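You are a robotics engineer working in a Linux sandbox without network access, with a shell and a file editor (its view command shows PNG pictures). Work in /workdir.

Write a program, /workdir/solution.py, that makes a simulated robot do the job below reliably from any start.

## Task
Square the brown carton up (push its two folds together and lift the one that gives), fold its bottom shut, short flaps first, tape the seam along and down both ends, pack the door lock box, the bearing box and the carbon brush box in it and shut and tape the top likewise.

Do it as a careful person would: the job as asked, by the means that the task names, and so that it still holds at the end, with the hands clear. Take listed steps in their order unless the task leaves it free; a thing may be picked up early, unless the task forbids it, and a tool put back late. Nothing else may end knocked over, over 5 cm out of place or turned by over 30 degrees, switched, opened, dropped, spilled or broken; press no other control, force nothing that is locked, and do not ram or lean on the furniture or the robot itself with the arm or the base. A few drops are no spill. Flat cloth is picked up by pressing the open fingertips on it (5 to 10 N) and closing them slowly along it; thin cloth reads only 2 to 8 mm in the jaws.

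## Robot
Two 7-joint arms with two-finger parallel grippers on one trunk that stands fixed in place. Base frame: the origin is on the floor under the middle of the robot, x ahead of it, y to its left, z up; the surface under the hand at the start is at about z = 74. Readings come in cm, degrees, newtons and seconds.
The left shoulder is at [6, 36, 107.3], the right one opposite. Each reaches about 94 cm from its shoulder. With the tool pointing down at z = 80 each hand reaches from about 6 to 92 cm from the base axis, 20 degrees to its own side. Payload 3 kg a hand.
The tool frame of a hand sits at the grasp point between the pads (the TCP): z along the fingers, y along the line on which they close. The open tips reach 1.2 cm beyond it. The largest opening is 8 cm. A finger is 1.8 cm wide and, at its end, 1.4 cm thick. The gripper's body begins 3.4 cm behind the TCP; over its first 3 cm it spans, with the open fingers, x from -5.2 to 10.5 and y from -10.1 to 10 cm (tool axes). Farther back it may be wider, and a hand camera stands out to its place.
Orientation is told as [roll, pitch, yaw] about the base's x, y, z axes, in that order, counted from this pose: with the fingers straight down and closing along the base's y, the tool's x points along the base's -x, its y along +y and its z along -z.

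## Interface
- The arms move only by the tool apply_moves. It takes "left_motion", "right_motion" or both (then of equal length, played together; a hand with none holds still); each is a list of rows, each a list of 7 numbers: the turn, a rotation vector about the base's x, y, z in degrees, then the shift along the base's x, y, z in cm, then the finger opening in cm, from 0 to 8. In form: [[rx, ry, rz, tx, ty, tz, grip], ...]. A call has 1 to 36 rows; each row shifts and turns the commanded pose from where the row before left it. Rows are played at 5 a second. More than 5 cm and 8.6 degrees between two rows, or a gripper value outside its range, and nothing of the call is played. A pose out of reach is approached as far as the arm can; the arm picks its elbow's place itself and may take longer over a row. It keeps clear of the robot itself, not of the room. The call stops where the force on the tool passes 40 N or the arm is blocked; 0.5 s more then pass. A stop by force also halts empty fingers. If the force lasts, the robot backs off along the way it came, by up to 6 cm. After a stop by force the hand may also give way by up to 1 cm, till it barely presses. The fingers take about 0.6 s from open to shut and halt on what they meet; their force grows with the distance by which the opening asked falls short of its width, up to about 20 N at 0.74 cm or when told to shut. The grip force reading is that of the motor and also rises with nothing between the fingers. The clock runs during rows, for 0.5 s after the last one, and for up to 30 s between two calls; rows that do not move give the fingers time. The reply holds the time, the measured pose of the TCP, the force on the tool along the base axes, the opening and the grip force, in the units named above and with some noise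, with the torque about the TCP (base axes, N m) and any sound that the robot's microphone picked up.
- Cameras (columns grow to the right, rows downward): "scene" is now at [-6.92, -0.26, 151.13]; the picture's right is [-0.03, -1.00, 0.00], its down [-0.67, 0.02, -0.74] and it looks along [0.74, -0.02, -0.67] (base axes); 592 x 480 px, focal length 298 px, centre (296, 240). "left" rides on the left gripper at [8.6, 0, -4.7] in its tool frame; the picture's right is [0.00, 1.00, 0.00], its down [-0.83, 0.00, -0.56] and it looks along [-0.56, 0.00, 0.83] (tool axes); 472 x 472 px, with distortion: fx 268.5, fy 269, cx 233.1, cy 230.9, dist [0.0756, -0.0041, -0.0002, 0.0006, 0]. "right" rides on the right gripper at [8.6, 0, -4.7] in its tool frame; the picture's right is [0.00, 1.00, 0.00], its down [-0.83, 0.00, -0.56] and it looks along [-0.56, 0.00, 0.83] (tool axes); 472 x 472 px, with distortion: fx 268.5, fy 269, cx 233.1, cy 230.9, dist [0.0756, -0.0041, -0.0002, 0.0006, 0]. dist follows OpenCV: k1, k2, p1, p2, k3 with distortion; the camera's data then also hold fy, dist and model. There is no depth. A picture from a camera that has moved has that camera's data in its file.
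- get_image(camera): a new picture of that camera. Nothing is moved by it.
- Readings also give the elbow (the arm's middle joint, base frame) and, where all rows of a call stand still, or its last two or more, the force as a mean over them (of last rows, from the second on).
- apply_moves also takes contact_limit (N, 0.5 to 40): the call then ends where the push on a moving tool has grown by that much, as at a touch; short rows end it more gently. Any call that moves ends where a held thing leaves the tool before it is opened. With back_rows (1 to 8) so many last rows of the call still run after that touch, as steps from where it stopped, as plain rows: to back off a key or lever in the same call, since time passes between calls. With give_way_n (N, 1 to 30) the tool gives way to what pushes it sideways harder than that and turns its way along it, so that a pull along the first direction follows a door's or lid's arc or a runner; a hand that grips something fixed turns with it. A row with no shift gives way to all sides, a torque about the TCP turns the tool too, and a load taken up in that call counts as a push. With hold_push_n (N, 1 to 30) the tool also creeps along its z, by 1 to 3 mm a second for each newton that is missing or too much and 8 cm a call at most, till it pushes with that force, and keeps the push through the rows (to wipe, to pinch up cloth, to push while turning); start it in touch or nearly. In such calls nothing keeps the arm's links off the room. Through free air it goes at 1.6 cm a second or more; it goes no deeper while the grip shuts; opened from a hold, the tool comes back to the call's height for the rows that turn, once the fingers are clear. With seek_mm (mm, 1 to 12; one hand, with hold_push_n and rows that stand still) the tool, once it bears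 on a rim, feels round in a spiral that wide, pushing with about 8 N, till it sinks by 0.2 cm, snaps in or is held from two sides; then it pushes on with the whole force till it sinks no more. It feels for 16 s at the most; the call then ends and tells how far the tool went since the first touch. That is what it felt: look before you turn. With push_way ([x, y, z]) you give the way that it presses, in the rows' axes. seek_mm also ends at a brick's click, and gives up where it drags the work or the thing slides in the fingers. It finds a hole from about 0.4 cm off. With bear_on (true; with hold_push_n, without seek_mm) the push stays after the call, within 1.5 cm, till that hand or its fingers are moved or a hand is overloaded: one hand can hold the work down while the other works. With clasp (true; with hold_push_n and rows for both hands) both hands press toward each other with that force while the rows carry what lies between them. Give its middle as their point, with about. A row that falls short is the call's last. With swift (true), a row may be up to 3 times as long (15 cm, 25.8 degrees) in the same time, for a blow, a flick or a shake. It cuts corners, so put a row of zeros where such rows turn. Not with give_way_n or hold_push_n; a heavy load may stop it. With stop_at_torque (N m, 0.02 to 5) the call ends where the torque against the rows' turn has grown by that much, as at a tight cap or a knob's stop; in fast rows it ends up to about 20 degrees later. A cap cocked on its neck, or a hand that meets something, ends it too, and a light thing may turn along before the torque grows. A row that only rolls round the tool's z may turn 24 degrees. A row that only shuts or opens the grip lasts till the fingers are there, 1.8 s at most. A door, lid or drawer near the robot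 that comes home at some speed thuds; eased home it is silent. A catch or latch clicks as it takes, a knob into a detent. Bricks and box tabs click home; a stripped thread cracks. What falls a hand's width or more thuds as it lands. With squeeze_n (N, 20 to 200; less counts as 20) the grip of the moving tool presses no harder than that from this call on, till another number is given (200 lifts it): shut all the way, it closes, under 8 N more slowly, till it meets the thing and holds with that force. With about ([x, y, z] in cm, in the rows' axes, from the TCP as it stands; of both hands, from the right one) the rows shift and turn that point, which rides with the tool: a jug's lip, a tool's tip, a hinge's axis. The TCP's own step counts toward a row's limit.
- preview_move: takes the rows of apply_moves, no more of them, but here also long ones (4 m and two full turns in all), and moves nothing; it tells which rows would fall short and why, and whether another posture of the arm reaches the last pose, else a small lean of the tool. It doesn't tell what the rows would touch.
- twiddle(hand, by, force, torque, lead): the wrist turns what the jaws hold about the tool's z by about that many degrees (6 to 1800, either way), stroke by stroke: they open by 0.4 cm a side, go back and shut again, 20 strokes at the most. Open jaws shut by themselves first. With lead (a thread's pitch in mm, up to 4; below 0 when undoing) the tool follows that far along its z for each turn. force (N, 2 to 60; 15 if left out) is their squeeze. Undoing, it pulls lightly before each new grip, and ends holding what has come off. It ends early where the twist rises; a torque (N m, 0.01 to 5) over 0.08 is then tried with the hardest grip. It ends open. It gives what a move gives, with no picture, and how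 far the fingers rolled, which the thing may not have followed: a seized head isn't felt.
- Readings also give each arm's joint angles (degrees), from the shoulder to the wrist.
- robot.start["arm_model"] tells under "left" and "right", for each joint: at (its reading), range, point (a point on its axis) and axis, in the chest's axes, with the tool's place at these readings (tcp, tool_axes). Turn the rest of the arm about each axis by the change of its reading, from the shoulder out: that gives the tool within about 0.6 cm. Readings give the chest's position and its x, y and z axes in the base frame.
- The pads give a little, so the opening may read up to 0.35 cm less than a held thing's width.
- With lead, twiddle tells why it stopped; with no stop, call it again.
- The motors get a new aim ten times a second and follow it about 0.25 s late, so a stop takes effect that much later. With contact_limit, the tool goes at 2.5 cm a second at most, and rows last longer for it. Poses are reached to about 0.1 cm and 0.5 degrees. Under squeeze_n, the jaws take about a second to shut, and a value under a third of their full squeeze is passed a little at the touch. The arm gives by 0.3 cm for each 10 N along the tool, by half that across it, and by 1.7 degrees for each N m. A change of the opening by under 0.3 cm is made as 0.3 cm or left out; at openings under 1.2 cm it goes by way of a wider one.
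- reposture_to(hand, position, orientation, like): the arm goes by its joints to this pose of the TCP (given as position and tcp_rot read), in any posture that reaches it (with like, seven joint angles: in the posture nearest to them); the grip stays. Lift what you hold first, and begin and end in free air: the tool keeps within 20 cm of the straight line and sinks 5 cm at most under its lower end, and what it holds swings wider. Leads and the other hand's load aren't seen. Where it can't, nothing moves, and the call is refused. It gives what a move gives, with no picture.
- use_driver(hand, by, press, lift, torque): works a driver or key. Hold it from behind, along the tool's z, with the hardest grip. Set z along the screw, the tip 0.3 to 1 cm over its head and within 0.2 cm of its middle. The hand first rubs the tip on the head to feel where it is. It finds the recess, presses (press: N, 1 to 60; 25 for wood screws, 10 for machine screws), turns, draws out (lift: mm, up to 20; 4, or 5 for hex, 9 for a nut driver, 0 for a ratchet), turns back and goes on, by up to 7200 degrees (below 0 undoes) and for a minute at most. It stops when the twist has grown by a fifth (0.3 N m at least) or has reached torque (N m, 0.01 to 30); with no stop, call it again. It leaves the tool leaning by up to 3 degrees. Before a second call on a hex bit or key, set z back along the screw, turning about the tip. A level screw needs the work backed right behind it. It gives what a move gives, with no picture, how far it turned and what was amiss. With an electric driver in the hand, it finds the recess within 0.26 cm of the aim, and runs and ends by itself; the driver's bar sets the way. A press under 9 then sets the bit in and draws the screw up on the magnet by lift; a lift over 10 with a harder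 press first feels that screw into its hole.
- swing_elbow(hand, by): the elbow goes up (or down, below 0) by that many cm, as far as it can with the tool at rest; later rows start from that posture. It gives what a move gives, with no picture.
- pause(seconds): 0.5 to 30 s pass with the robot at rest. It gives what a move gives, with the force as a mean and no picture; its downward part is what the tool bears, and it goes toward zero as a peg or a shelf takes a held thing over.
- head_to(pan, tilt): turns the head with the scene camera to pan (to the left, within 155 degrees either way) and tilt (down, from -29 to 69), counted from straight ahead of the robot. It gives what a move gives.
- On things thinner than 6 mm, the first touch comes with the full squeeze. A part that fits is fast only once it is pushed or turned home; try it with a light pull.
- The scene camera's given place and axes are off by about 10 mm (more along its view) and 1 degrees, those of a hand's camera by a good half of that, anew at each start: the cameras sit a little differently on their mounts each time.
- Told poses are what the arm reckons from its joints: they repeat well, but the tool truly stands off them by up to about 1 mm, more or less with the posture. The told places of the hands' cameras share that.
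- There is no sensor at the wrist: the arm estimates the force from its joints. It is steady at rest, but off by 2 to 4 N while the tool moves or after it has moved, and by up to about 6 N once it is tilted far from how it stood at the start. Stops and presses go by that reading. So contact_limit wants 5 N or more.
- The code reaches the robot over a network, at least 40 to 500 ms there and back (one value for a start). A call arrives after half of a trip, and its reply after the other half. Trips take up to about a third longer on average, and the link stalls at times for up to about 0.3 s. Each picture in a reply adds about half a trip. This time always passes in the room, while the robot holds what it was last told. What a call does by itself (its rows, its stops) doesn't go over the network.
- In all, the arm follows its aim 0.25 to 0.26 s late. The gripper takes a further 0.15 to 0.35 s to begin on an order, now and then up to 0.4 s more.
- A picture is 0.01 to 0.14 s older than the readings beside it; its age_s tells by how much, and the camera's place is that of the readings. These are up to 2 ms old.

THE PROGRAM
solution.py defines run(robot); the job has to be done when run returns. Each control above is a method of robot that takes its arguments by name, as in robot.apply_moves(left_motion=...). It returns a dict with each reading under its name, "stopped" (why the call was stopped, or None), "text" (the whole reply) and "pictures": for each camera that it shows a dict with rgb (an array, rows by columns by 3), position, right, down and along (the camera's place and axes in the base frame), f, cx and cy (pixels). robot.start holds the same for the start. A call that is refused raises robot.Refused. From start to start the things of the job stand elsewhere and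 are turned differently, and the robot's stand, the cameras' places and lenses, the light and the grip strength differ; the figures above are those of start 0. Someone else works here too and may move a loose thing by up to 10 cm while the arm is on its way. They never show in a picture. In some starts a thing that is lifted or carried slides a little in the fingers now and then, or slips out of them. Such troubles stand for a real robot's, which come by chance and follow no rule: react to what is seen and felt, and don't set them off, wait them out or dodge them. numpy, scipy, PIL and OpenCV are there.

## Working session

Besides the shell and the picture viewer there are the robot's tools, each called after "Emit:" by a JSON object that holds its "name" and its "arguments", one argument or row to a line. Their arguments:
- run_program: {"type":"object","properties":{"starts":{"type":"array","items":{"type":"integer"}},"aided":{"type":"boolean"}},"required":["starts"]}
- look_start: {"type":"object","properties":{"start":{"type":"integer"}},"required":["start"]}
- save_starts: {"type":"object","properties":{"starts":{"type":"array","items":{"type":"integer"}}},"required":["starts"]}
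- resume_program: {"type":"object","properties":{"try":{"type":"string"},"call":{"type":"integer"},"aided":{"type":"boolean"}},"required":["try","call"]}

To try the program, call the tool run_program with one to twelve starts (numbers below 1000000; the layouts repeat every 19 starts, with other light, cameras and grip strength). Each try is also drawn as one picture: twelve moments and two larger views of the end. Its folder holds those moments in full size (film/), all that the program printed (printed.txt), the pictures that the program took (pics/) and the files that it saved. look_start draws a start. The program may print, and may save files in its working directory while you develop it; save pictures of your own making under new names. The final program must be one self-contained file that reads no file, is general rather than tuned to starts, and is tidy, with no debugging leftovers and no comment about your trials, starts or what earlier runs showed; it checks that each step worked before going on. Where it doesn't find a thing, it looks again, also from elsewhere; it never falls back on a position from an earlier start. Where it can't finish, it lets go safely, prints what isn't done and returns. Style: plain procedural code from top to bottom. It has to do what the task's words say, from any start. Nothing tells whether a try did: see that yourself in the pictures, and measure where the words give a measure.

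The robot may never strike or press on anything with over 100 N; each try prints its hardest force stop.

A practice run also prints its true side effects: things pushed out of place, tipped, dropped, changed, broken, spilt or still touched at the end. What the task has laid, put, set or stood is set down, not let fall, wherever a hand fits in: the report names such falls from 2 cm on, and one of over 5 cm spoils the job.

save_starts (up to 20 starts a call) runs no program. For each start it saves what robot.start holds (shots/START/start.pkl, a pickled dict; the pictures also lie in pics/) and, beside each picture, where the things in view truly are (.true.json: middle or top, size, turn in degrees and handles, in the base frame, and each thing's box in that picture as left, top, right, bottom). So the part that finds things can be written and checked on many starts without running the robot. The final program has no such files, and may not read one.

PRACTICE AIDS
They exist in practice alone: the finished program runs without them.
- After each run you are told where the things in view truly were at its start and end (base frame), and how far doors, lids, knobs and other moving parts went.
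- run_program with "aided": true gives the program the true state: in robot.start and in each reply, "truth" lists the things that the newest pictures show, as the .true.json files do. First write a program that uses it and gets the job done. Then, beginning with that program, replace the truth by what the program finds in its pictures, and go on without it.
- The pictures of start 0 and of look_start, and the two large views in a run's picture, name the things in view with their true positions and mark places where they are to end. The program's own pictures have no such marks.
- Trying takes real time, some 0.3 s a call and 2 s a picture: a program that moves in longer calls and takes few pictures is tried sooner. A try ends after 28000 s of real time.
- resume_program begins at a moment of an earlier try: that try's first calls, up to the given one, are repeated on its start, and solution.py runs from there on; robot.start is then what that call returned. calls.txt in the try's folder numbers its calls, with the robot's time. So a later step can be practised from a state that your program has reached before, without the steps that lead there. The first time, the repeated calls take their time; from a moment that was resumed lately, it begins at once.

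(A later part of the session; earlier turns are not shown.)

View /tmp/m.png

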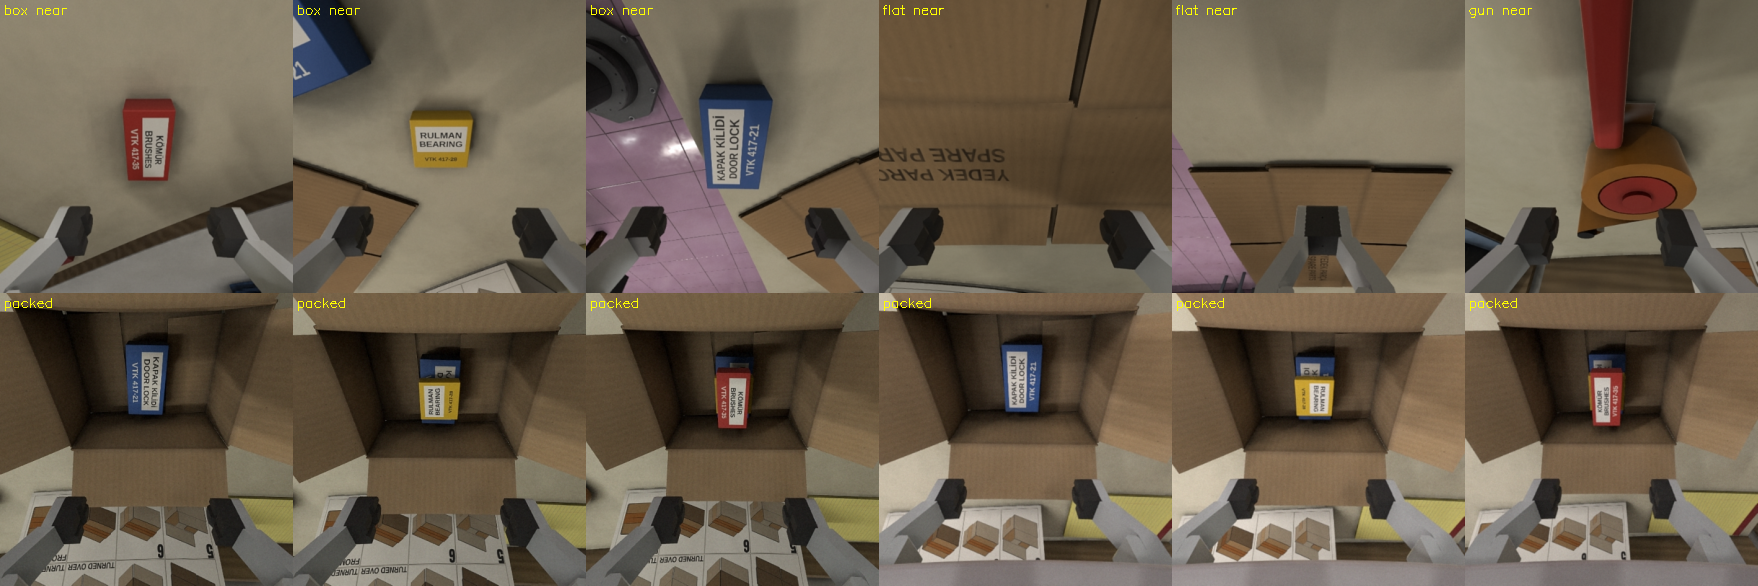

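```bash
cd /workdir/dev; ls -la . p; cat p/a_head.py
```

```text
.:
total 112
drwxr-xr-x 3 agent agent 4096 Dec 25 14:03 .
drwxr-xr-x 7 agent agent 4096 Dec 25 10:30 ..
-rw-r--r-- 1 agent agent 5592 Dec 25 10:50 base0.py
-rw-r--r-- 1 agent agent  991 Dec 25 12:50 build.py
-rw-r--r-- 1 agent agent  955 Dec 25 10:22 cam.py
-rw-r--r-- 1 agent agent 1137 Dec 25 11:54 edges.pkl
-rw-r--r-- 1 agent agent 1682 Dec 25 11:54 edges.py
-rw-r--r-- 1 agent agent 1423 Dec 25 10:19 kin.py
-rw-r--r-- 1 agent agent 1904 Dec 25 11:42 lay.py
-rw-r--r-- 1 agent agent 1271 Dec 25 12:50 lg.py
-rw-r--r-- 1 agent agent  563 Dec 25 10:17 mont.py
-rw-r--r-- 1 agent agent 1424 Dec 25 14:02 mounts.pkl
drwxr-xr-x 2 agent agent 4096 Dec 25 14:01 p
-rw-r--r-- 1 agent agent  496 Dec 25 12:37 rect.py
-rw-r--r-- 1 agent agent 5348 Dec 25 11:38 s1.py
-rw-r--r-- 1 agent agent    0 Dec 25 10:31 short.txt
-rw-r--r-- 1 agent agent  480 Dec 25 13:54 t1.py
-rw-r--r-- 1 agent agent 1927 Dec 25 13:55 t2.py
-rw-r--r-- 1 agent agent 1238 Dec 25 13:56 t3.py
-rw-r--r-- 1 agent agent 1046 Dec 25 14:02 t4.py
-rw-r--r-- 1 agent agent  844 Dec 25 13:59 t5.py
-rw-r--r-- 1 agent agent 3340 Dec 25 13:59 t6.py
-rw-r--r-- 1 agent agent 1082 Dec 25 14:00 t7.py
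-rw-r--r-- 1 agent agent 2094 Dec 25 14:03 t8.py
-rw-r--r-- 1 agent agent  730 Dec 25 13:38 tapes.py
-rw-r--r-- 1 agent agent  960 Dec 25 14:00 true_mounts.pkl
-rw-r--r-- 1 agent agent 3460 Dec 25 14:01 vt.py

p:
total 88
drwxr-xr-x 2 agent agent  4096 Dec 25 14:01 .
drwxr-xr-x 3 agent agent  4096 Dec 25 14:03 ..
-rw-r--r-- 1 agent agent  8801 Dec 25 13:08 a_head.py
-rw-r--r-- 1 agent agent  6872 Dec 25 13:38 b_truth.py
-rw-r--r-- 1 agent agent 25289 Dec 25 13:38 c_steps.py
-rw-r--r-- 1 agent agent 11945 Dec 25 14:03 v1.py
-rw-r--r-- 1 agent agent 11965 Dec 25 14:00 v1_sift.py
-rw-r--r-- 1 agent agent  2481 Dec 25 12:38 x1.py
-rw-r--r-- 1 agent agent  1985 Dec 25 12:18 z_run.py
"""Square up a flat carton, tape its bottom, pack three boxes in it and tape its top.

Lengths are in cm and angles in degrees. A pose is (position, rotation matrix, finger opening).
A site is (position on the floor, yaw): a frame with x away from the robot and y to its left.
"""
import cv2
import numpy as np
from scipy.optimize import least_squares
from scipy.spatial.transform import Rotation

X, Y, Z = np.eye(3)
BASE = (np.zeros(3), 0.0)
SIDE = {'left': 1, 'right': -1}
TABLE = 74.0
SAFE = 108.0                                # tool height that clears the carton with its flaps up
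REACH = 78.5                                # level distance from a shoulder for an upright tool
CAMERA = np.array([8.6, 0.0, -4.7])         # hand camera in the tool frame

LONG, SHORT = 10.15, 7.2                    # from the carton's middle to its end and side walls
BOARD, WALL, FLAP = 0.35, 10.1, 7.1         # board thickness, wall height, flap length
BOTTOM_RIM, TOP_RIM = 91.2, 84.25           # height of the long flaps' hinges, bottom up and top up
FLARE = -50.0                               # lean of the top flaps once they are bent out of the way
BOXES = {'door lock box': (9.2, 5.2, 4.0), 'bearing box': (5.2, 5.2, 2.0), 'carbon brush box': (7.5, 4.0, 2.6)}
ROLLER = np.array([-17.9, -3.5, -1.0])      # the held gun's roller in the tool frame
GUN_LEAN = 12.0                             # lean of the hand at which the gun's handle rests against it

state = {}


class Trouble(Exception):
    """A step did not work."""


class Slipped(Trouble):
    """A held thing left the fingers."""


# ---------------------------------------------------------------- geometry

def cos(angle):
    return np.cos(np.radians(angle))


def sin(angle):
    return np.sin(np.radians(angle))


def unit(vector):
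    return np.asarray(vector, float) / np.linalg.norm(vector)


def turn_about(axis, angle):
    return Rotation.from_rotvec(unit(axis) * angle, degrees=True).as_matrix()


def rotz(angle):
    return np.array([[cos(angle), -sin(angle), 0], [sin(angle), cos(angle), 0], [0, 0, 1]])


def wrap(angle, period=360):
    return (angle + period / 2) % period - period / 2


def axes(z, x):
    """Tool rotation with the fingers along z and the camera's side toward x."""
    z = unit(z)
    x = unit(x - z * (np.asarray(x) @ z))
    return np.column_stack([x, np.cross(z, x), z])


def upright(yaw=0.0, lean=0.0):
    """Fingers down, the camera's side at the back, leaning forward by lean."""
    return rotz(yaw) @ axes([sin(lean), 0, -cos(lean)], -X)


def pose(point, rotation, opening, part=(0, 0, 0)):
    """The pose that brings a part of the tool to a point."""
    return np.asarray(point, float) - rotation @ np.asarray(part, float), rotation, opening


def raised(target, by):
    return target[0] + Z * by, target[1], target[2]


def opened(target, opening):
    return target[0], target[1], opening


def site_at(x, y, yaw):
    return np.array([x, y, 0.0]), float(yaw)


def point_on(site, point):
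    return site[0] + np.asarray(point, float) @ rotz(site[1]).T


def pose_on(site, target):
    return point_on(site, target[0]), rotz(site[1]) @ target[1], target[2]


def between(site, goal, share):
    return site[0] + (goal[0] - site[0]) * share, site[1] + (goal[1] - site[1]) * share


def stretch(hand, point):
    """Level distance of a point from a hand's shoulder."""
    return np.hypot(point[0] - 6, point[1] - 36 * SIDE[hand])


def gap_to(points, site, size):
    """Least level distance of points from a rectangle, below 0 inside it."""
    over = np.abs((np.atleast_2d(points) - site[0]) @ rotz(site[1]))[:, :2] - np.array(size[:2]) / 2
    return (np.linalg.norm(np.maximum(over, 0), axis=1) + np.minimum(over.max(axis=1), 0)).min()


def footprint(site, size):
    steps = np.linspace(-0.5, 0.5, 5)
    return point_on(site, [[a * size[0], b * size[1], 0] for a in steps for b in steps])


# ---------------------------------------------------------------- moving

def measured(hand):
    reply = state['reply']
    rotation = Rotation.from_euler('xyz', reply[hand + '_tcp_rot'], degrees=True).as_matrix() @ upright()
    return np.array(reply[hand + '_position'], float), rotation, state[hand][2]


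def push(hand):
    return np.array(state['reply'][hand + '_wrist_force'], float)


def width(hand):
    return state['reply'][hand + '_gripper_width']


def wait(seconds):
    state['reply'] = state['robot'].pause(seconds=seconds)


def go(left=None, right=None, site=BASE, step=3.5, turn=7.5, **options):
    """Move through lists of poses given on a site. Tells whether a touch ended the move early."""
    paths = {hand: [state[hand]] + [pose_on(site, p) for p in path]
             for hand, path in (('left', left), ('right', right)) if path}
    rows = {hand: [] for hand in paths}
    for i in range(1, len(left or right) + 1):
        legs = {hand: (Rotation.from_matrix(path[i][1] @ path[i - 1][1].T).as_rotvec(degrees=True),
                       path[i][0] - path[i - 1][0], path[i][2]) for hand, path in paths.items()}
        count = max(1, *(int(np.ceil(max(np.linalg.norm(spin) / turn, np.linalg.norm(shift) / step) - 1e-6))
                         for spin, shift, _ in legs.values()))
        for hand, (spin, shift, opening) in legs.items():
            rows[hand] += [[*map(float, spin / count), *map(float, shift / count), float(opening)]] * count
    stopped, state['heard'] = None, ''
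    for first in range(0, max(map(len, rows.values())), 36):
        motions = {hand + '_motion': hand_rows[first:first + 36] for hand, hand_rows in rows.items()}
        state['reply'] = state['robot'].apply_moves(**motions, **options)
        state['heard'] += str(state['reply'].get('heard') or '')
        stopped = state['reply']['stopped']
        if stopped:
            break
    missed = 0
    for hand, path in paths.items():
        state[hand] = path[-1]
        missed = max(missed, np.linalg.norm(measured(hand)[0] - path[-1][0]))
    if stopped or missed > 2.5 or 'hold_push_n' in options:
        for hand in SIDE if stopped else paths:
            state[hand] = measured(hand)
    if stopped and 'left the tool' in stopped:
        raise Slipped(stopped)
    if stopped and 'as much as was asked' not in stopped:
        raise Trouble(stopped)
    if not stopped and missed > 2.5 and 'hold_push_n' not in options:
        raise Trouble('a hand fell %.0f cm short of its aim' % missed)
    return bool(stopped)


def go_both(pairs, site, **options):
    return go([pair[0] for pair in pairs], [pair[1] for pair in pairs], site, **options)


def travel(left=None, right=None, site=BASE, height=SAFE):
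    """Bring hands that are in free air to poses: up to a clear height, across and down."""
    paths = {}
    for hand, target in (('left', left), ('right', right)):
        if target:
            start = state[hand] = measured(hand)
            target = pose_on(site, target)
            paths[hand] = [raised(start, max(0, height - start[0][2])),
                           raised(target, max(0, height - target[0][2])), target]
    go(**paths, step=4.5)


def elbows_up(*hands):
    """Keep the arms in the posture that leaves their wrists the most room."""
    for hand in hands:
        joints = state['reply'][hand + '_joint angles']
        if abs(joints[2]) > 60:
            try:
                state['reply'] = state['robot'].reposture_to(
                    hand=hand, position=list(state['reply'][hand + '_position']), orientation=list(state['reply'][hand + '_tcp_rot']),
                    like=[wrap(joints[0] + joints[2]), -10, 0, 120, 0, 60, joints[6]])
            except state['robot'].Refused:
                state['reply'] = state['robot'].swing_elbow(hand=hand, by=25)
            print('   elbow', hand, joints, state['reply'][hand + '_joint angles'], state['reply'][hand + '_elbow'], state['reply']['time'])
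            state[hand] = measured(hand)


def rest_pose(hand):
    return pose([44, 40 * SIDE[hand] - 5, SAFE], upright(), 8)


def grip(hand, opening):
    go(**{hand: [opened(state[hand], opening)] * 3})


def gaze(target, heading, distance, lean=0.0, opening=8):
    """The pose from which a hand's camera has a target clear of the fingers in its picture."""
    rotation = upright(heading, lean)
    return pose(target, rotation, opening, CAMERA + distance * np.array([-sin(24), 0, cos(24)]))


def gaze_from_shoulder(hand, target, distance):
    """A gaze along the line from the shoulder, leaning forward as much as the reach asks."""
    heading = np.degrees(np.arctan2(target[1] - 36 * SIDE[hand], target[0] - 6))
    views = [gaze(target, heading, distance, lean) for lean in range(0, 41, 5)]
    return next((view for view in views if stretch(hand, view[0] - 22 * view[1][:, 2]) < REACH - 6), views[-1])
```

```bash
cd /workdir/dev; cat p/v1.py; cat p/b_truth.py; cat p/z_run.py; cat build.py
```

```text
# ---------------------------------------------------------------- pictures

def picture(hand):
    """A new picture. Its tint, the logs of red over green and of green over blue, is blind to shadows."""
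    view = dict(state['robot'].get_image(camera=hand)['pictures'][hand], hand=hand)
    logs = np.log(cv2.GaussianBlur(view['rgb'].astype(np.float32), (0, 0), 0.7) + 3)
    view['tint'] = logs[..., :2] - logs[..., 1:]
    return view


def camera(view):
    """The camera's place and axes, corrected for the way it sits on its mount."""
    told = np.column_stack([view['right'], view['down'], view['along']])
    mount = state['mount'][view['hand']]
    return view['position'] + told @ mount[:3], told @ Rotation.from_rotvec(mount[3:], degrees=True).as_matrix()


def project(view, points):
    place, rotation = camera(view)
    local = (points - place) @ rotation
    x, y = np.moveaxis(np.clip(local[..., :2] / np.maximum(local[..., 2:], 0.1), -2, 2), -1, 0)
    k1, k2, p1, p2, k3 = view['dist']
    r2 = x * x + y * y
    gain = 1 + r2 * (k1 + r2 * (k2 + r2 * k3)) + 2 * (p1 * y + p2 * x)
    return np.stack([(x * gain + p2 * r2) * view['f'] + view['cx'], (y * gain + p1 * r2) * view['fy'] + view['cy']], -1)


def sight_lines(view, pixels):
    """Directions through pixels, in the camera's axes."""
    lens = np.array([[view['f'], 0, view['cx']], [0, view['fy'], view['cy']], [0, 0, 1]])
    flat = cv2.undistortPoints(np.reshape(pixels, (-1, 1, 2)).astype(float), lens, np.array(view['dist']))[:, 0]
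    lines = np.column_stack([flat, np.ones(len(flat))])
    return lines / np.linalg.norm(lines, axis=1, keepdims=True)


def seen_at(view, pixels, height):
    """Where the sight lines through pixels come down to a height."""
    place, rotation = camera(view)
    lines = sight_lines(view, pixels) @ rotation.T
    return place + lines * (height - place[2]) / np.minimum(lines[:, 2:], -0.01)


def sample(image, pixels):
    """An image's values at pixels; NaN outside it and where the fingers are."""
    rows, columns = pixels[..., 1], pixels[..., 0]
    values = map_coordinates(image, [rows, columns], order=1, cval=np.nan)
    return np.where(rows < FINGER_ROW, values, np.nan)


def table_tint(views):
    """The tint of the bare table, which is paler than the carton that covers part of it."""
    points = np.array([[x, y, TABLE] for x in range(66, 89, 2) for y in range(-64, 23, 2)], float)
    tints = np.concatenate([np.column_stack([sample(layer, project(view, points)) for layer in np.moveaxis(view['tint'], 2, 0)])
                            for view in views])
    tints = tints[np.isfinite(tints[:, 0])]
    tint = np.percentile(tints, 25, axis=0)
    for _ in range(3):
        tint = np.median(tints[np.linalg.norm(tints - tint, axis=1) < 0.08], axis=0)
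    return tint


def likeness(view, colour):
    """How far each pixel's tint has gone from the table's toward a colour, from 0 to 1."""
    (a, b), spread = COLOURS[colour]
    tint = view['tint'] - state['table tint'][view['hand']]
    along, across = tint @ [a, b] / (a * a + b * b), np.abs(tint @ [-b, a]) / (a * a + b * b)
    like = np.clip(along, 0, 1) * np.clip(3 - 2 * across / (spread * np.maximum(along, 1)), 0, 1)
    like = like.astype(np.float32)
    if colour == 'brown':
        return like
    # The other things are convex and bear white labels, which are filled in.
    blobs = cv2.morphologyEx((like > 0.5).astype(np.uint8), cv2.MORPH_CLOSE, np.ones((5, 5), np.uint8))
    filled = np.zeros(like.shape, np.float32)
    for contour in cv2.findContours(blobs, cv2.RETR_EXTERNAL, cv2.CHAIN_APPROX_SIMPLE)[0]:
        cv2.fillConvexPoly(filled, cv2.convexHull(contour), 1)
    return filled


# ---------------------------------------------------------------- shapes, as arrays of four-cornered faces

def block(low, high):
    corners = np.array([[x, y, z] for x in (low[0], high[0]) for y in (low[1], high[1]) for z in (low[2], high[2])], float)
    return corners[[[0, 1, 3, 2], [4, 5, 7, 6], [0, 1, 5, 4], [2, 3, 7, 6], [0, 2, 6, 4], [1, 3, 7, 5]]]


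def box_shape(size):
    return block([-size[0] / 2, -size[1] / 2, TABLE], [size[0] / 2, size[1] / 2, TABLE + size[2]])


def gun_shape():
    """Its red parts: the handle and the hub of the roll."""
    rim = [[HUB[0] + 3.6 * cos(angle), HUB[1] + 3.6 * sin(angle), HUB[2]] for angle in range(0, 361, 20)]
    hub = [[HUB, *rim[i:i + 3]] for i in range(0, 18, 2)]
    return np.concatenate([block([-11.5, -1.05, TABLE + 0.9], [1.1, 1.05, TABLE + 4.1]), hub])


def flat_shape():
    return block([-12.1, -23.8, TABLE], [12.1, 9.8, TABLE + 0.8])


def carton_shape(rim, leans, turn, skew):
    """The squared carton, turned from having its length along x. Its upper flaps lean inward, short ones first."""
    faces = [[[a * LONG, b * SHORT, TABLE] for a, b in ((1, 1), (1, -1), (-1, -1), (-1, 1))]]
    walls = [(side, LONG, SHORT, rim - BOARD) for side in (X, -X)] + [(side, SHORT, LONG, rim) for side in (Y, -Y)]
    for (side, half, breadth, hinge), lean in zip(walls, leans):
        foot, knee, along = side * half + Z * TABLE, side * half + Z * hinge, np.cross(Z, side)
        tip, wide, narrow = knee + turn_about(along, -lean) @ Z * FLAP, along * breadth, along * (breadth - BOARD)
        faces += [[foot - wide, foot + wide, knee + wide, knee - wide], [knee - narrow, knee + narrow, tip + narrow, tip - narrow]]
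    faces = (np.array(faces) - Z * (rim - WALL / 2)) @ turn.T
    leaning = int(turn[2, 2] < 0.5)
    faces[..., leaning] += faces[..., leaning + 1] * sin(skew)
    return faces + Z * (TABLE - faces[..., 2].min())


def edge_points(faces, count=10):
    shares = (np.arange(count)[:, None] + 0.5) / count
    return faces[:, :, None] + shares * (np.roll(faces, -1, axis=1) - faces)[:, :, None]


def cover(view, faces, zoom=1):
    """The pixels that faces hide."""
    mask = np.zeros(np.array(view['tint'].shape[:2]) * zoom, np.uint8)
    for face in project(view, np.concatenate([faces[:, :, None], edge_points(faces)], axis=2)):
        cv2.fillPoly(mask, [np.round(face.reshape(-1, 2) * zoom * 8).astype(np.int32)], 1, shift=3)
    return mask


def outline(view, faces):
    """Which edge points lie on the outline in a picture, its outward normals there and their shares of its length."""
    pixels = project(view, edge_points(faces))
    steps = np.gradient(pixels, axis=2).reshape(-1, 2)
    pixels, lengths = pixels.reshape(-1, 2), np.linalg.norm(steps, axis=1) + 1e-6
    normals = steps[:, ::-1] * [1, -1] / lengths[:, None]
    mask = cover(view, faces, 3)
    ahead, behind = (map_coordinates(mask, (3 * (pixels + way * normals)).T[::-1], order=0, mode='nearest') for way in (1.2, -1.2))
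    chosen = np.flatnonzero(ahead != behind)
    return chosen, (normals * (1.0 - 2 * ahead[:, None]))[chosen], lengths[chosen]


def search(views, colour, shape, guess, shift, spin):
    """The site on a grid around a guess at which a shape's outline has the colour inside it and not outside."""
    offsets = np.arange(-shift, shift + 0.1)
    shifts = np.array([[x, y, 0] for x in offsets for y in offsets])
    reaches = [0.7 * view['f'] / np.linalg.norm(guess[0] + Z * TABLE - view['position']) for view in views]
    likes = [cv2.GaussianBlur(likeness(view, colour), (0, 0), reach / 3) for view, reach in zip(views, reaches)]
    step = np.degrees(1 / np.abs(shape[..., :2]).max())
    best = 0, guess
    for yaw in guess[1] + step * np.arange(-round(spin / step), round(spin / step) + 1):
        faces, scores = point_on((guess[0], yaw), shape), np.zeros(len(shifts))
        for view, like, reach in zip(views, likes, reaches):
            chosen, normals, lengths = outline(view, faces)
            if len(chosen):
                picks = np.searchsorted(np.cumsum(lengths), np.linspace(0.01, 0.99, 60) * lengths.sum())
                pixels = project(view, edge_points(faces).reshape(-1, 3)[chosen[picks]] + shifts[:, None])
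                outward = reach * normals[picks]
                scores += np.nansum(sample(like, pixels - outward) - sample(like, pixels + outward), axis=1)
        if scores.max() > best[0]:
            best = scores.max(), (guess[0] + shifts[scores.argmax()], yaw)
    return best[1]


def fit_outlines(views, colours, faces_at, start, slack):
    """Adjust numbers, each by about its slack, until the things that they place match their outlines in the pictures.

    Gives the numbers and the share of the outlines that is borne out.
    """
    likes = [(thing, view, likeness(view, colour)) for thing, colour in enumerate(colours) for view in views]
    fit = start = np.array(start, float)
    for reach in (9, 7, 5, 4, 3):
        things, marks, borne, whole = faces_at(fit), [], 0, 1e-6
        for thing, view, like in likes:
            chosen, normals, lengths = outline(view, things[thing])
            pixels = project(view, edge_points(things[thing]).reshape(-1, 3)[chosen])
            profiles = sample(like, pixels[:, None] + np.arange(-reach, reach + 1)[:, None] * normals[:, None])
            drops = profiles[:, 0] - profiles[:, -1]
            good = np.isfinite(profiles).all(axis=1) & (drops > 0.4)
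            offsets = (profiles[good] - profiles[good, -1:]).sum(axis=1) / drops[good] - reach - 0.5
            marks.append((thing, view, chosen[good], normals[good], pixels[good] + offsets[:, None] * normals[good],
                          np.sqrt(lengths[good] / 10) * drops[good]))
            borne += lengths[good][np.abs(offsets) < 2].sum()
            whole += np.where(np.isfinite(drops), lengths, 0.5 * lengths).sum()

        def misses(trial):
            points = [edge_points(faces).reshape(-1, 3) for faces in faces_at(trial)]
            return np.concatenate([weights * ((project(view, points[thing][chosen]) - pixels) * normals).sum(axis=1)
                                   for thing, view, chosen, normals, pixels, weights in marks] + [(trial - start) / slack])

        fit = least_squares(misses, fit, loss='soft_l1', f_scale=reach / 6, x_scale='jac', max_nfev=10).x
    return fit, borne / whole


def locate(views, colour, shape_of, guess, shift, spin, slack=()):
    """Find a thing within a shift and a spin of a guess. Its shape may give in further ways, each by about its slack.

    Gives its site and the share of its outline that is borne out.
    """
    site = search(views, colour, shape_of(*np.zeros(len(slack))), guess, shift, spin)
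    fit, share = fit_outlines(views, [colour], lambda fit: [point_on(site_at(*fit[:3]), shape_of(*fit[3:]))],
                              [*site[0][:2], site[1], *np.zeros(len(slack))], [3, 3, 20, *slack])
    return site_at(*fit[:3]), share, fit[3:]


def calibrate(views, things):
    """Correct the cameras' mounts, so that all pictures agree on where things of known shape lie."""
    def faces_at(fit):
        state['mount'] = dict(zip(SIDE, fit[:12].reshape(2, 6)))
        return [point_on(site_at(*place), shape) for place, (_, shape, _) in zip(fit[12:].reshape(-1, 3), things)]

    places = [[*site[0][:2], site[1]] for _, _, site in things]
    fit, _ = fit_outlines(views, [thing[0] for thing in things], faces_at, np.r_[np.zeros(12), np.ravel(places)],
                          [0.4] * 12 + [3, 3, 20] * len(things))
    faces_at(fit)
    return fit[12:].reshape(-1,3)


def table_edges(views):
    """The table's front and left edges."""
    xs, ys = np.arange(44, 90, 0.25), np.arange(-50, 64, 0.25)
    points = np.stack(np.broadcast_arrays(xs[:, None], ys, TABLE), -1)
    bare = np.array([sample(np.linalg.norm(view['tint'] - state['table tint'][view['hand']], axis=2), project(view, points))
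                     for view in views])
    hits, looks = (bare < 0.08).sum(axis=0), np.isfinite(bare).sum(axis=0) + 1e-6
    front = np.argmax(hits[:, ys < 20].sum(axis=1) > 0.35 * looks[:, ys < 20].sum(axis=1))
    return xs[front], ys[hits[front:].sum(axis=0) > 0.45 * looks[front:].sum(axis=0)].max()


# ---------------------------------------------------------------- dev: truth instead of vision
import pickle
EDGES = pickle.loads(%r)
LOG = []
def snap(cam, tag, **meta):
    r = state['robot'].get_image(camera=cam)
    T = {t['name'].replace('brown carton ', ''): t for t in r.get('truth', [])}
    pic = dict(r['pictures'][cam])
    pic['rgb'] = cv2.imencode('.png', pic['rgb'])[1]
    LOG.append(dict(tag=tag, cam=cam, pic=pic, truth=T, reply={k: v for k, v in state['reply'].items() if k not in ('pictures', 'text', 'truth')}, **meta))
    with open('log.pkl', 'ab') as f: pickle.dump(LOG.pop(), f)
    return T
def flaps(T):
    return ' '.join(''.join(w[0] + w[1] * (w in ('back', 'bottom')) for w in k.split()) + '=%%.0f' %% t['now'] for k, t in sorted(T.items()) if 'now' in t)
def note(tag, cam=None):
    r = state['reply']
    print(tag, 't%%.0f' %% r['time'], *["| %%s %%s F%%s w%%s q%%s" %% (h[0], np.round(r[h + '_position'], 1).tolist(), np.round(r[h + '_wrist_force']).astype(int).tolist(), r[h + '_gripper_width'], np.round(r[h + '_joint angles']).astype(int).tolist()) for h in SIDE], state.get('heard'))
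    if cam:
        T = snap(cam, 'note ' + tag); g = T.get('red tape gun')
        print('   ', flaps(T), (g['centre'], g['handles'], g['tilt']) if g else '')
def as_box(t):
    return site_at(*t['centre'][:2], t['yaw']), tuple(t['size'])
def as_gun(t):
    return (np.array([*t['handles'][0][:2], 0]) + rotz(t['yaw']) @ X * 5.8, t['yaw'])
def as_flat(t):
    return site_at(*t['centre'][:2], t['yaw'] + 90)
def on_table(points, margin):
    return points[:, 0].min() > state['edge'] + margin and points[:, 1].max() < state['left edge'] - margin
def survey():
    T = {t['name']: t for t in state['robot'].start.get('truth', [])}
    for heading, distance, lean in ((-55, 42, 15), (-15, 34, 25), (45, 42, 15), (-5, 52, 5)):
        travel(gaze([74, 10, TABLE], heading, distance, lean), gaze([74, -40, TABLE], heading, distance, lean), height=98)
        T.update({**snap('left', 'survey'), **snap('right', 'survey')})
    T.update(snap('scene', 'survey'))
    if 'red tape gun' not in T:
        travel(right=gaze([74, -60, TABLE], -20, 40, 5)); T.update(snap('right', 'survey'))
    key = min(EDGES, key=lambda k: np.linalg.norm(np.array(k) - np.r_[T['door lock box']['centre'][:2], T['bearing box']['centre'][:2]]))
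    state['edge'], state['left edge'] = EDGES[key]
    flat = as_flat(T['brown carton'])
    state['on table'] = {n: as_box(T[n]) for n in BOXES}
    state['on table']['carton'] = ((point_on(flat, [0, -7, 0]), flat[1]), (24.3, 34))
    state['gun'] = as_gun(T['red tape gun'])
    g = T['red tape gun']
    reach = point_on(state['gun'], [[7, 9.5, 0], [-12, 2, 0], [19, -2, 0]])[:, 1].max()
    y = max(reach + 33, min(-6, state['left edge'] - 44))
    state['spot'] = site_at(np.clip(70, state['edge'] + 9.5, state['edge'] + 12), y, 0)
    elbows_up('left', 'right')
    print('spot', state['spot'], 'edges', EDGES[key], 'gun reach', reach)
    state['carton'] = flat
def find_box(name):
    site, size = state['on table'][name]
    travel(left=gaze_from_shoulder('left', site[0] + Z * 76, 28), height=92)
    T = snap('left', 'box', name=name)
    if name not in T: T = snap('scene', 'box', name=name)
    state['on table'][name] = as_box(T[name])
    print(name, T[name]['centre'], T[name]['yaw'], T[name]['tilt'])
    return state['on table'][name]
def box_is_at(name, box):
    T = snap('left', 'box near', name=name)
    return name in T and np.linalg.norm(as_box(T[name])[0][0] - box[0][0]) < 0.5
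def box_is_packed(name, site):
    T = snap('left', 'packed', name=name)
    print('packed?', [(n, T[n]['centre'], T[n]['yaw'], T[n]['tilt']) for n in BOXES if n in T], site)
    return name in T and np.linalg.norm(as_box(T[name])[0][0] - site[0]) < 9
def find_gun():
    travel(right=gaze_from_shoulder('right', point_on(state['gun'], [3, 0, 77]), 34), height=100)
    T = snap('right', 'gun')
    if 'red tape gun' in T: state['gun'] = as_gun(T['red tape gun']); print('gun', state['gun'], T['red tape gun']['tilt'])
    return state['gun']
def gun_is_at(gun):
    T = snap('right', 'gun near')
    return 'red tape gun' not in T or np.linalg.norm(as_gun(T['red tape gun'])[0] - gun[0]) < 0.5
def find_flat():
    flat = state['carton']
    c = point_on(flat, [0, -7, TABLE])
    travel(right=gaze(c + X * 2, 20, 42, 0), height=95)
    T = snap('right', 'flat')
    if 'brown carton' not in T: T.update(snap('scene', 'flat'))
    if 'brown carton' not in T:
        t = T['left wall']; y = T['inside']['yaw'] if 'inside' in T else t['yaw']
        T['brown carton'] = dict(centre=np.array(t['centre']) + rotz(y) @ X * 3, yaw=y)
    print('flat', as_flat(T['brown carton']), flaps(T))
    state['carton'] = as_flat(T['brown carton'])
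    return state['carton']
def flat_is_at(flat, hand):
    T = snap(hand, 'flat near', guess=flat)
    return 'brown carton' not in T or np.linalg.norm(as_flat(T['brown carton'])[0] - flat[0]) < 1
def tape_holds(site, rim):
    travel(rest_pose('left'), pose_on(site, gaze([-10.3, 0, rim - 3], 10, 24, 32)), height=rim + 12)
    snap('right', 'tape near', guess=site, rim=rim)
    try:
        travel(right=pose_on(site, gaze([10.3, 0, rim - 3], 115, 26, 12)), height=rim + 20)
    except Trouble as t: print(t)
    snap('right', 'tape far', guess=site, rim=rim)
    travel(right=pose_on(site, gaze([0, 0, rim], 40, 40, 5)), height=rim + 20)
    elbows_up('left', 'right')
def find_carton(shape, rim=0, lean=0, hands=('left', 'right')):
    site = state['carton']
    travel(**{h: gaze(site[0] + Z * (max(rim, 84) - 4), -55 * SIDE[h], 45, 12) for h in hands})
    elbows_up(*hands)
    T = {}
    for h in hands: T.update(snap(h, 'carton', shape=shape, rim=rim, lean=lean, guess=site))
    if 'brown carton' not in T or 'back wall' not in T: T.update(snap('scene', 'carton', shape=shape, rim=rim, lean=lean, guess=site))
    P = lambda k: np.array(T[k]['centre'])
    if 'brown carton' in T and 'back wall' in T: c = (P('brown carton') + P('back wall')) / 2
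    elif 'left wall' in T and 'right wall' in T: c = (P('left wall') + P('right wall')) / 2
    elif 'inside' in T and shape not in ('lying', 'on end'): c = np.array(T['inside']['top'])
    else: c = site[0]; print('no truth', list(T))
    if shape == 'on end' and 'brown carton' in T and 'back wall' in T:
        d = P('brown carton') - P('back wall'); yaw = np.degrees(np.arctan2(d[1], d[0]))
    else: yaw = T['brown carton']['yaw'] if 'brown carton' in T else T['inside']['yaw'] if 'inside' in T else site[1]
    new = state['carton'] = site_at(c[0], c[1], wrap(yaw, 90))
    print('== %%s t%%.0f' %% (shape, state['reply']['time']), np.round(c, 1), 'moved', np.round(new[0] - site[0], 1)[:2], 'yaw', new[1], flaps(T), 'q', *[np.round(state['reply'][h + '_joint angles']).astype(int).tolist() for h in SIDE])
    return new

import pickle as _pk, traceback as _tb
RESUME = %r
STOP = %r
_print = print
def print(*a):
    with open('debug.txt', 'a') as d: _print(*a, file=d)
    if str(a[0]).startswith(('NOT DONE', 'ALL DONE', 'the ', 'CHECK')): _print(*a)
class _Count:
    def __init__(self, robot): self._r = robot; self.n = 0; self.start = robot.start; self.Refused = robot.Refused
    def __getattr__(self, k):
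        f = getattr(self._r, k)
        def call(*a, **kw):
            self.n += 1
            r = f(*a, **kw)
            if k != 'get_image' and 'time' in r:
                with open('debug.txt', 'a') as d: d.write('      c%%d %%s t%%.1f %%s %%s %%s\n' %% (self.n, k[:5], r['time'], ' '.join("| %%s %%s F%%s w%%s" %% (h[0], np.round(r[h + '_position'], 1).tolist(), np.round(r[h + '_wrist_force']).astype(int).tolist(), r[h + '_gripper_width']) for h in SIDE), r.get('heard') or '', r['stopped'] or ''))
            return r
        return call
def run(robot):
    robot = _Count(robot)
    state.update(robot=robot, reply=robot.start, left=(None, None, 8), right=(None, None, 8))
    state.update(left=measured('left'), right=measured('right'))
    first = 0
    if RESUME:
        first, robot.n, saved = _pk.loads(RESUME)
        state.update(saved)
    for number, (name, step, arguments) in enumerate(STEPS):
        if number < first: continue
        with open('stages.pkl', 'ab') as f: _pk.dump((number, robot.n, {k: v for k, v in state.items() if k not in ('robot', 'reply')}), f)
        if number == STOP: return
        print('#', number, name, 'call', robot.n, 't', state['reply']['time'])
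        try:
            step(*arguments)
        except Exception as trouble:
            print('NOT DONE:', name, '-', repr(trouble)[:200], '| line', [f.name + ':' + str(f.lineno) for f in _tb.extract_tb(trouble.__traceback__)][1:])
            note('trouble', 'scene')
            return
    travel(rest_pose('left'), rest_pose('right'))
    print('ALL DONE', state['reply']['time'])
# build.py MODE [stop=N] [from=RUNDIR:STAGE]
import sys,pickle,glob
rd=lambda n:open('/workdir/dev/p/'+n).read()
mode=sys.argv[1]; o=dict(a.split('=') for a in sys.argv[2:])
def loadall(p):
    out=[]
    with open(p,'rb') as f:
        while True:
            try: out.append(pickle.load(f))
            except EOFError: return out
res=None
if 'from' in o:
    d,n=o['from'].split(':'); d=sorted(glob.glob('/workdir/runs/'+d+'*'),key=len)[0]
    st=[s for s in loadall(d+'/stages.pkl') if s[0]==int(n)][-1]
    res=pickle.dumps(st); print('resume',d[9:],'call',st[1])
tail=rd('z_run.py')%(res,int(o.get('stop',99)))
if mode=='truth': s=rd('a_head.py')+rd('b_truth.py')%open('/workdir/dev/edges.pkl','rb').read()+rd('c_steps.py')+tail
elif mode=='check': s=rd('a_head.py')+rd('b_vision.py')+rd('c_steps.py')+rd('d_check.py')+tail
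else: s=rd('a_head.py')+rd('b_vision.py')+rd('c_steps.py')
if 'x' in o: s+=rd(o['x'])
compile(s,'solution.py','exec'); open('/workdir/solution.py','w').write(s)
```

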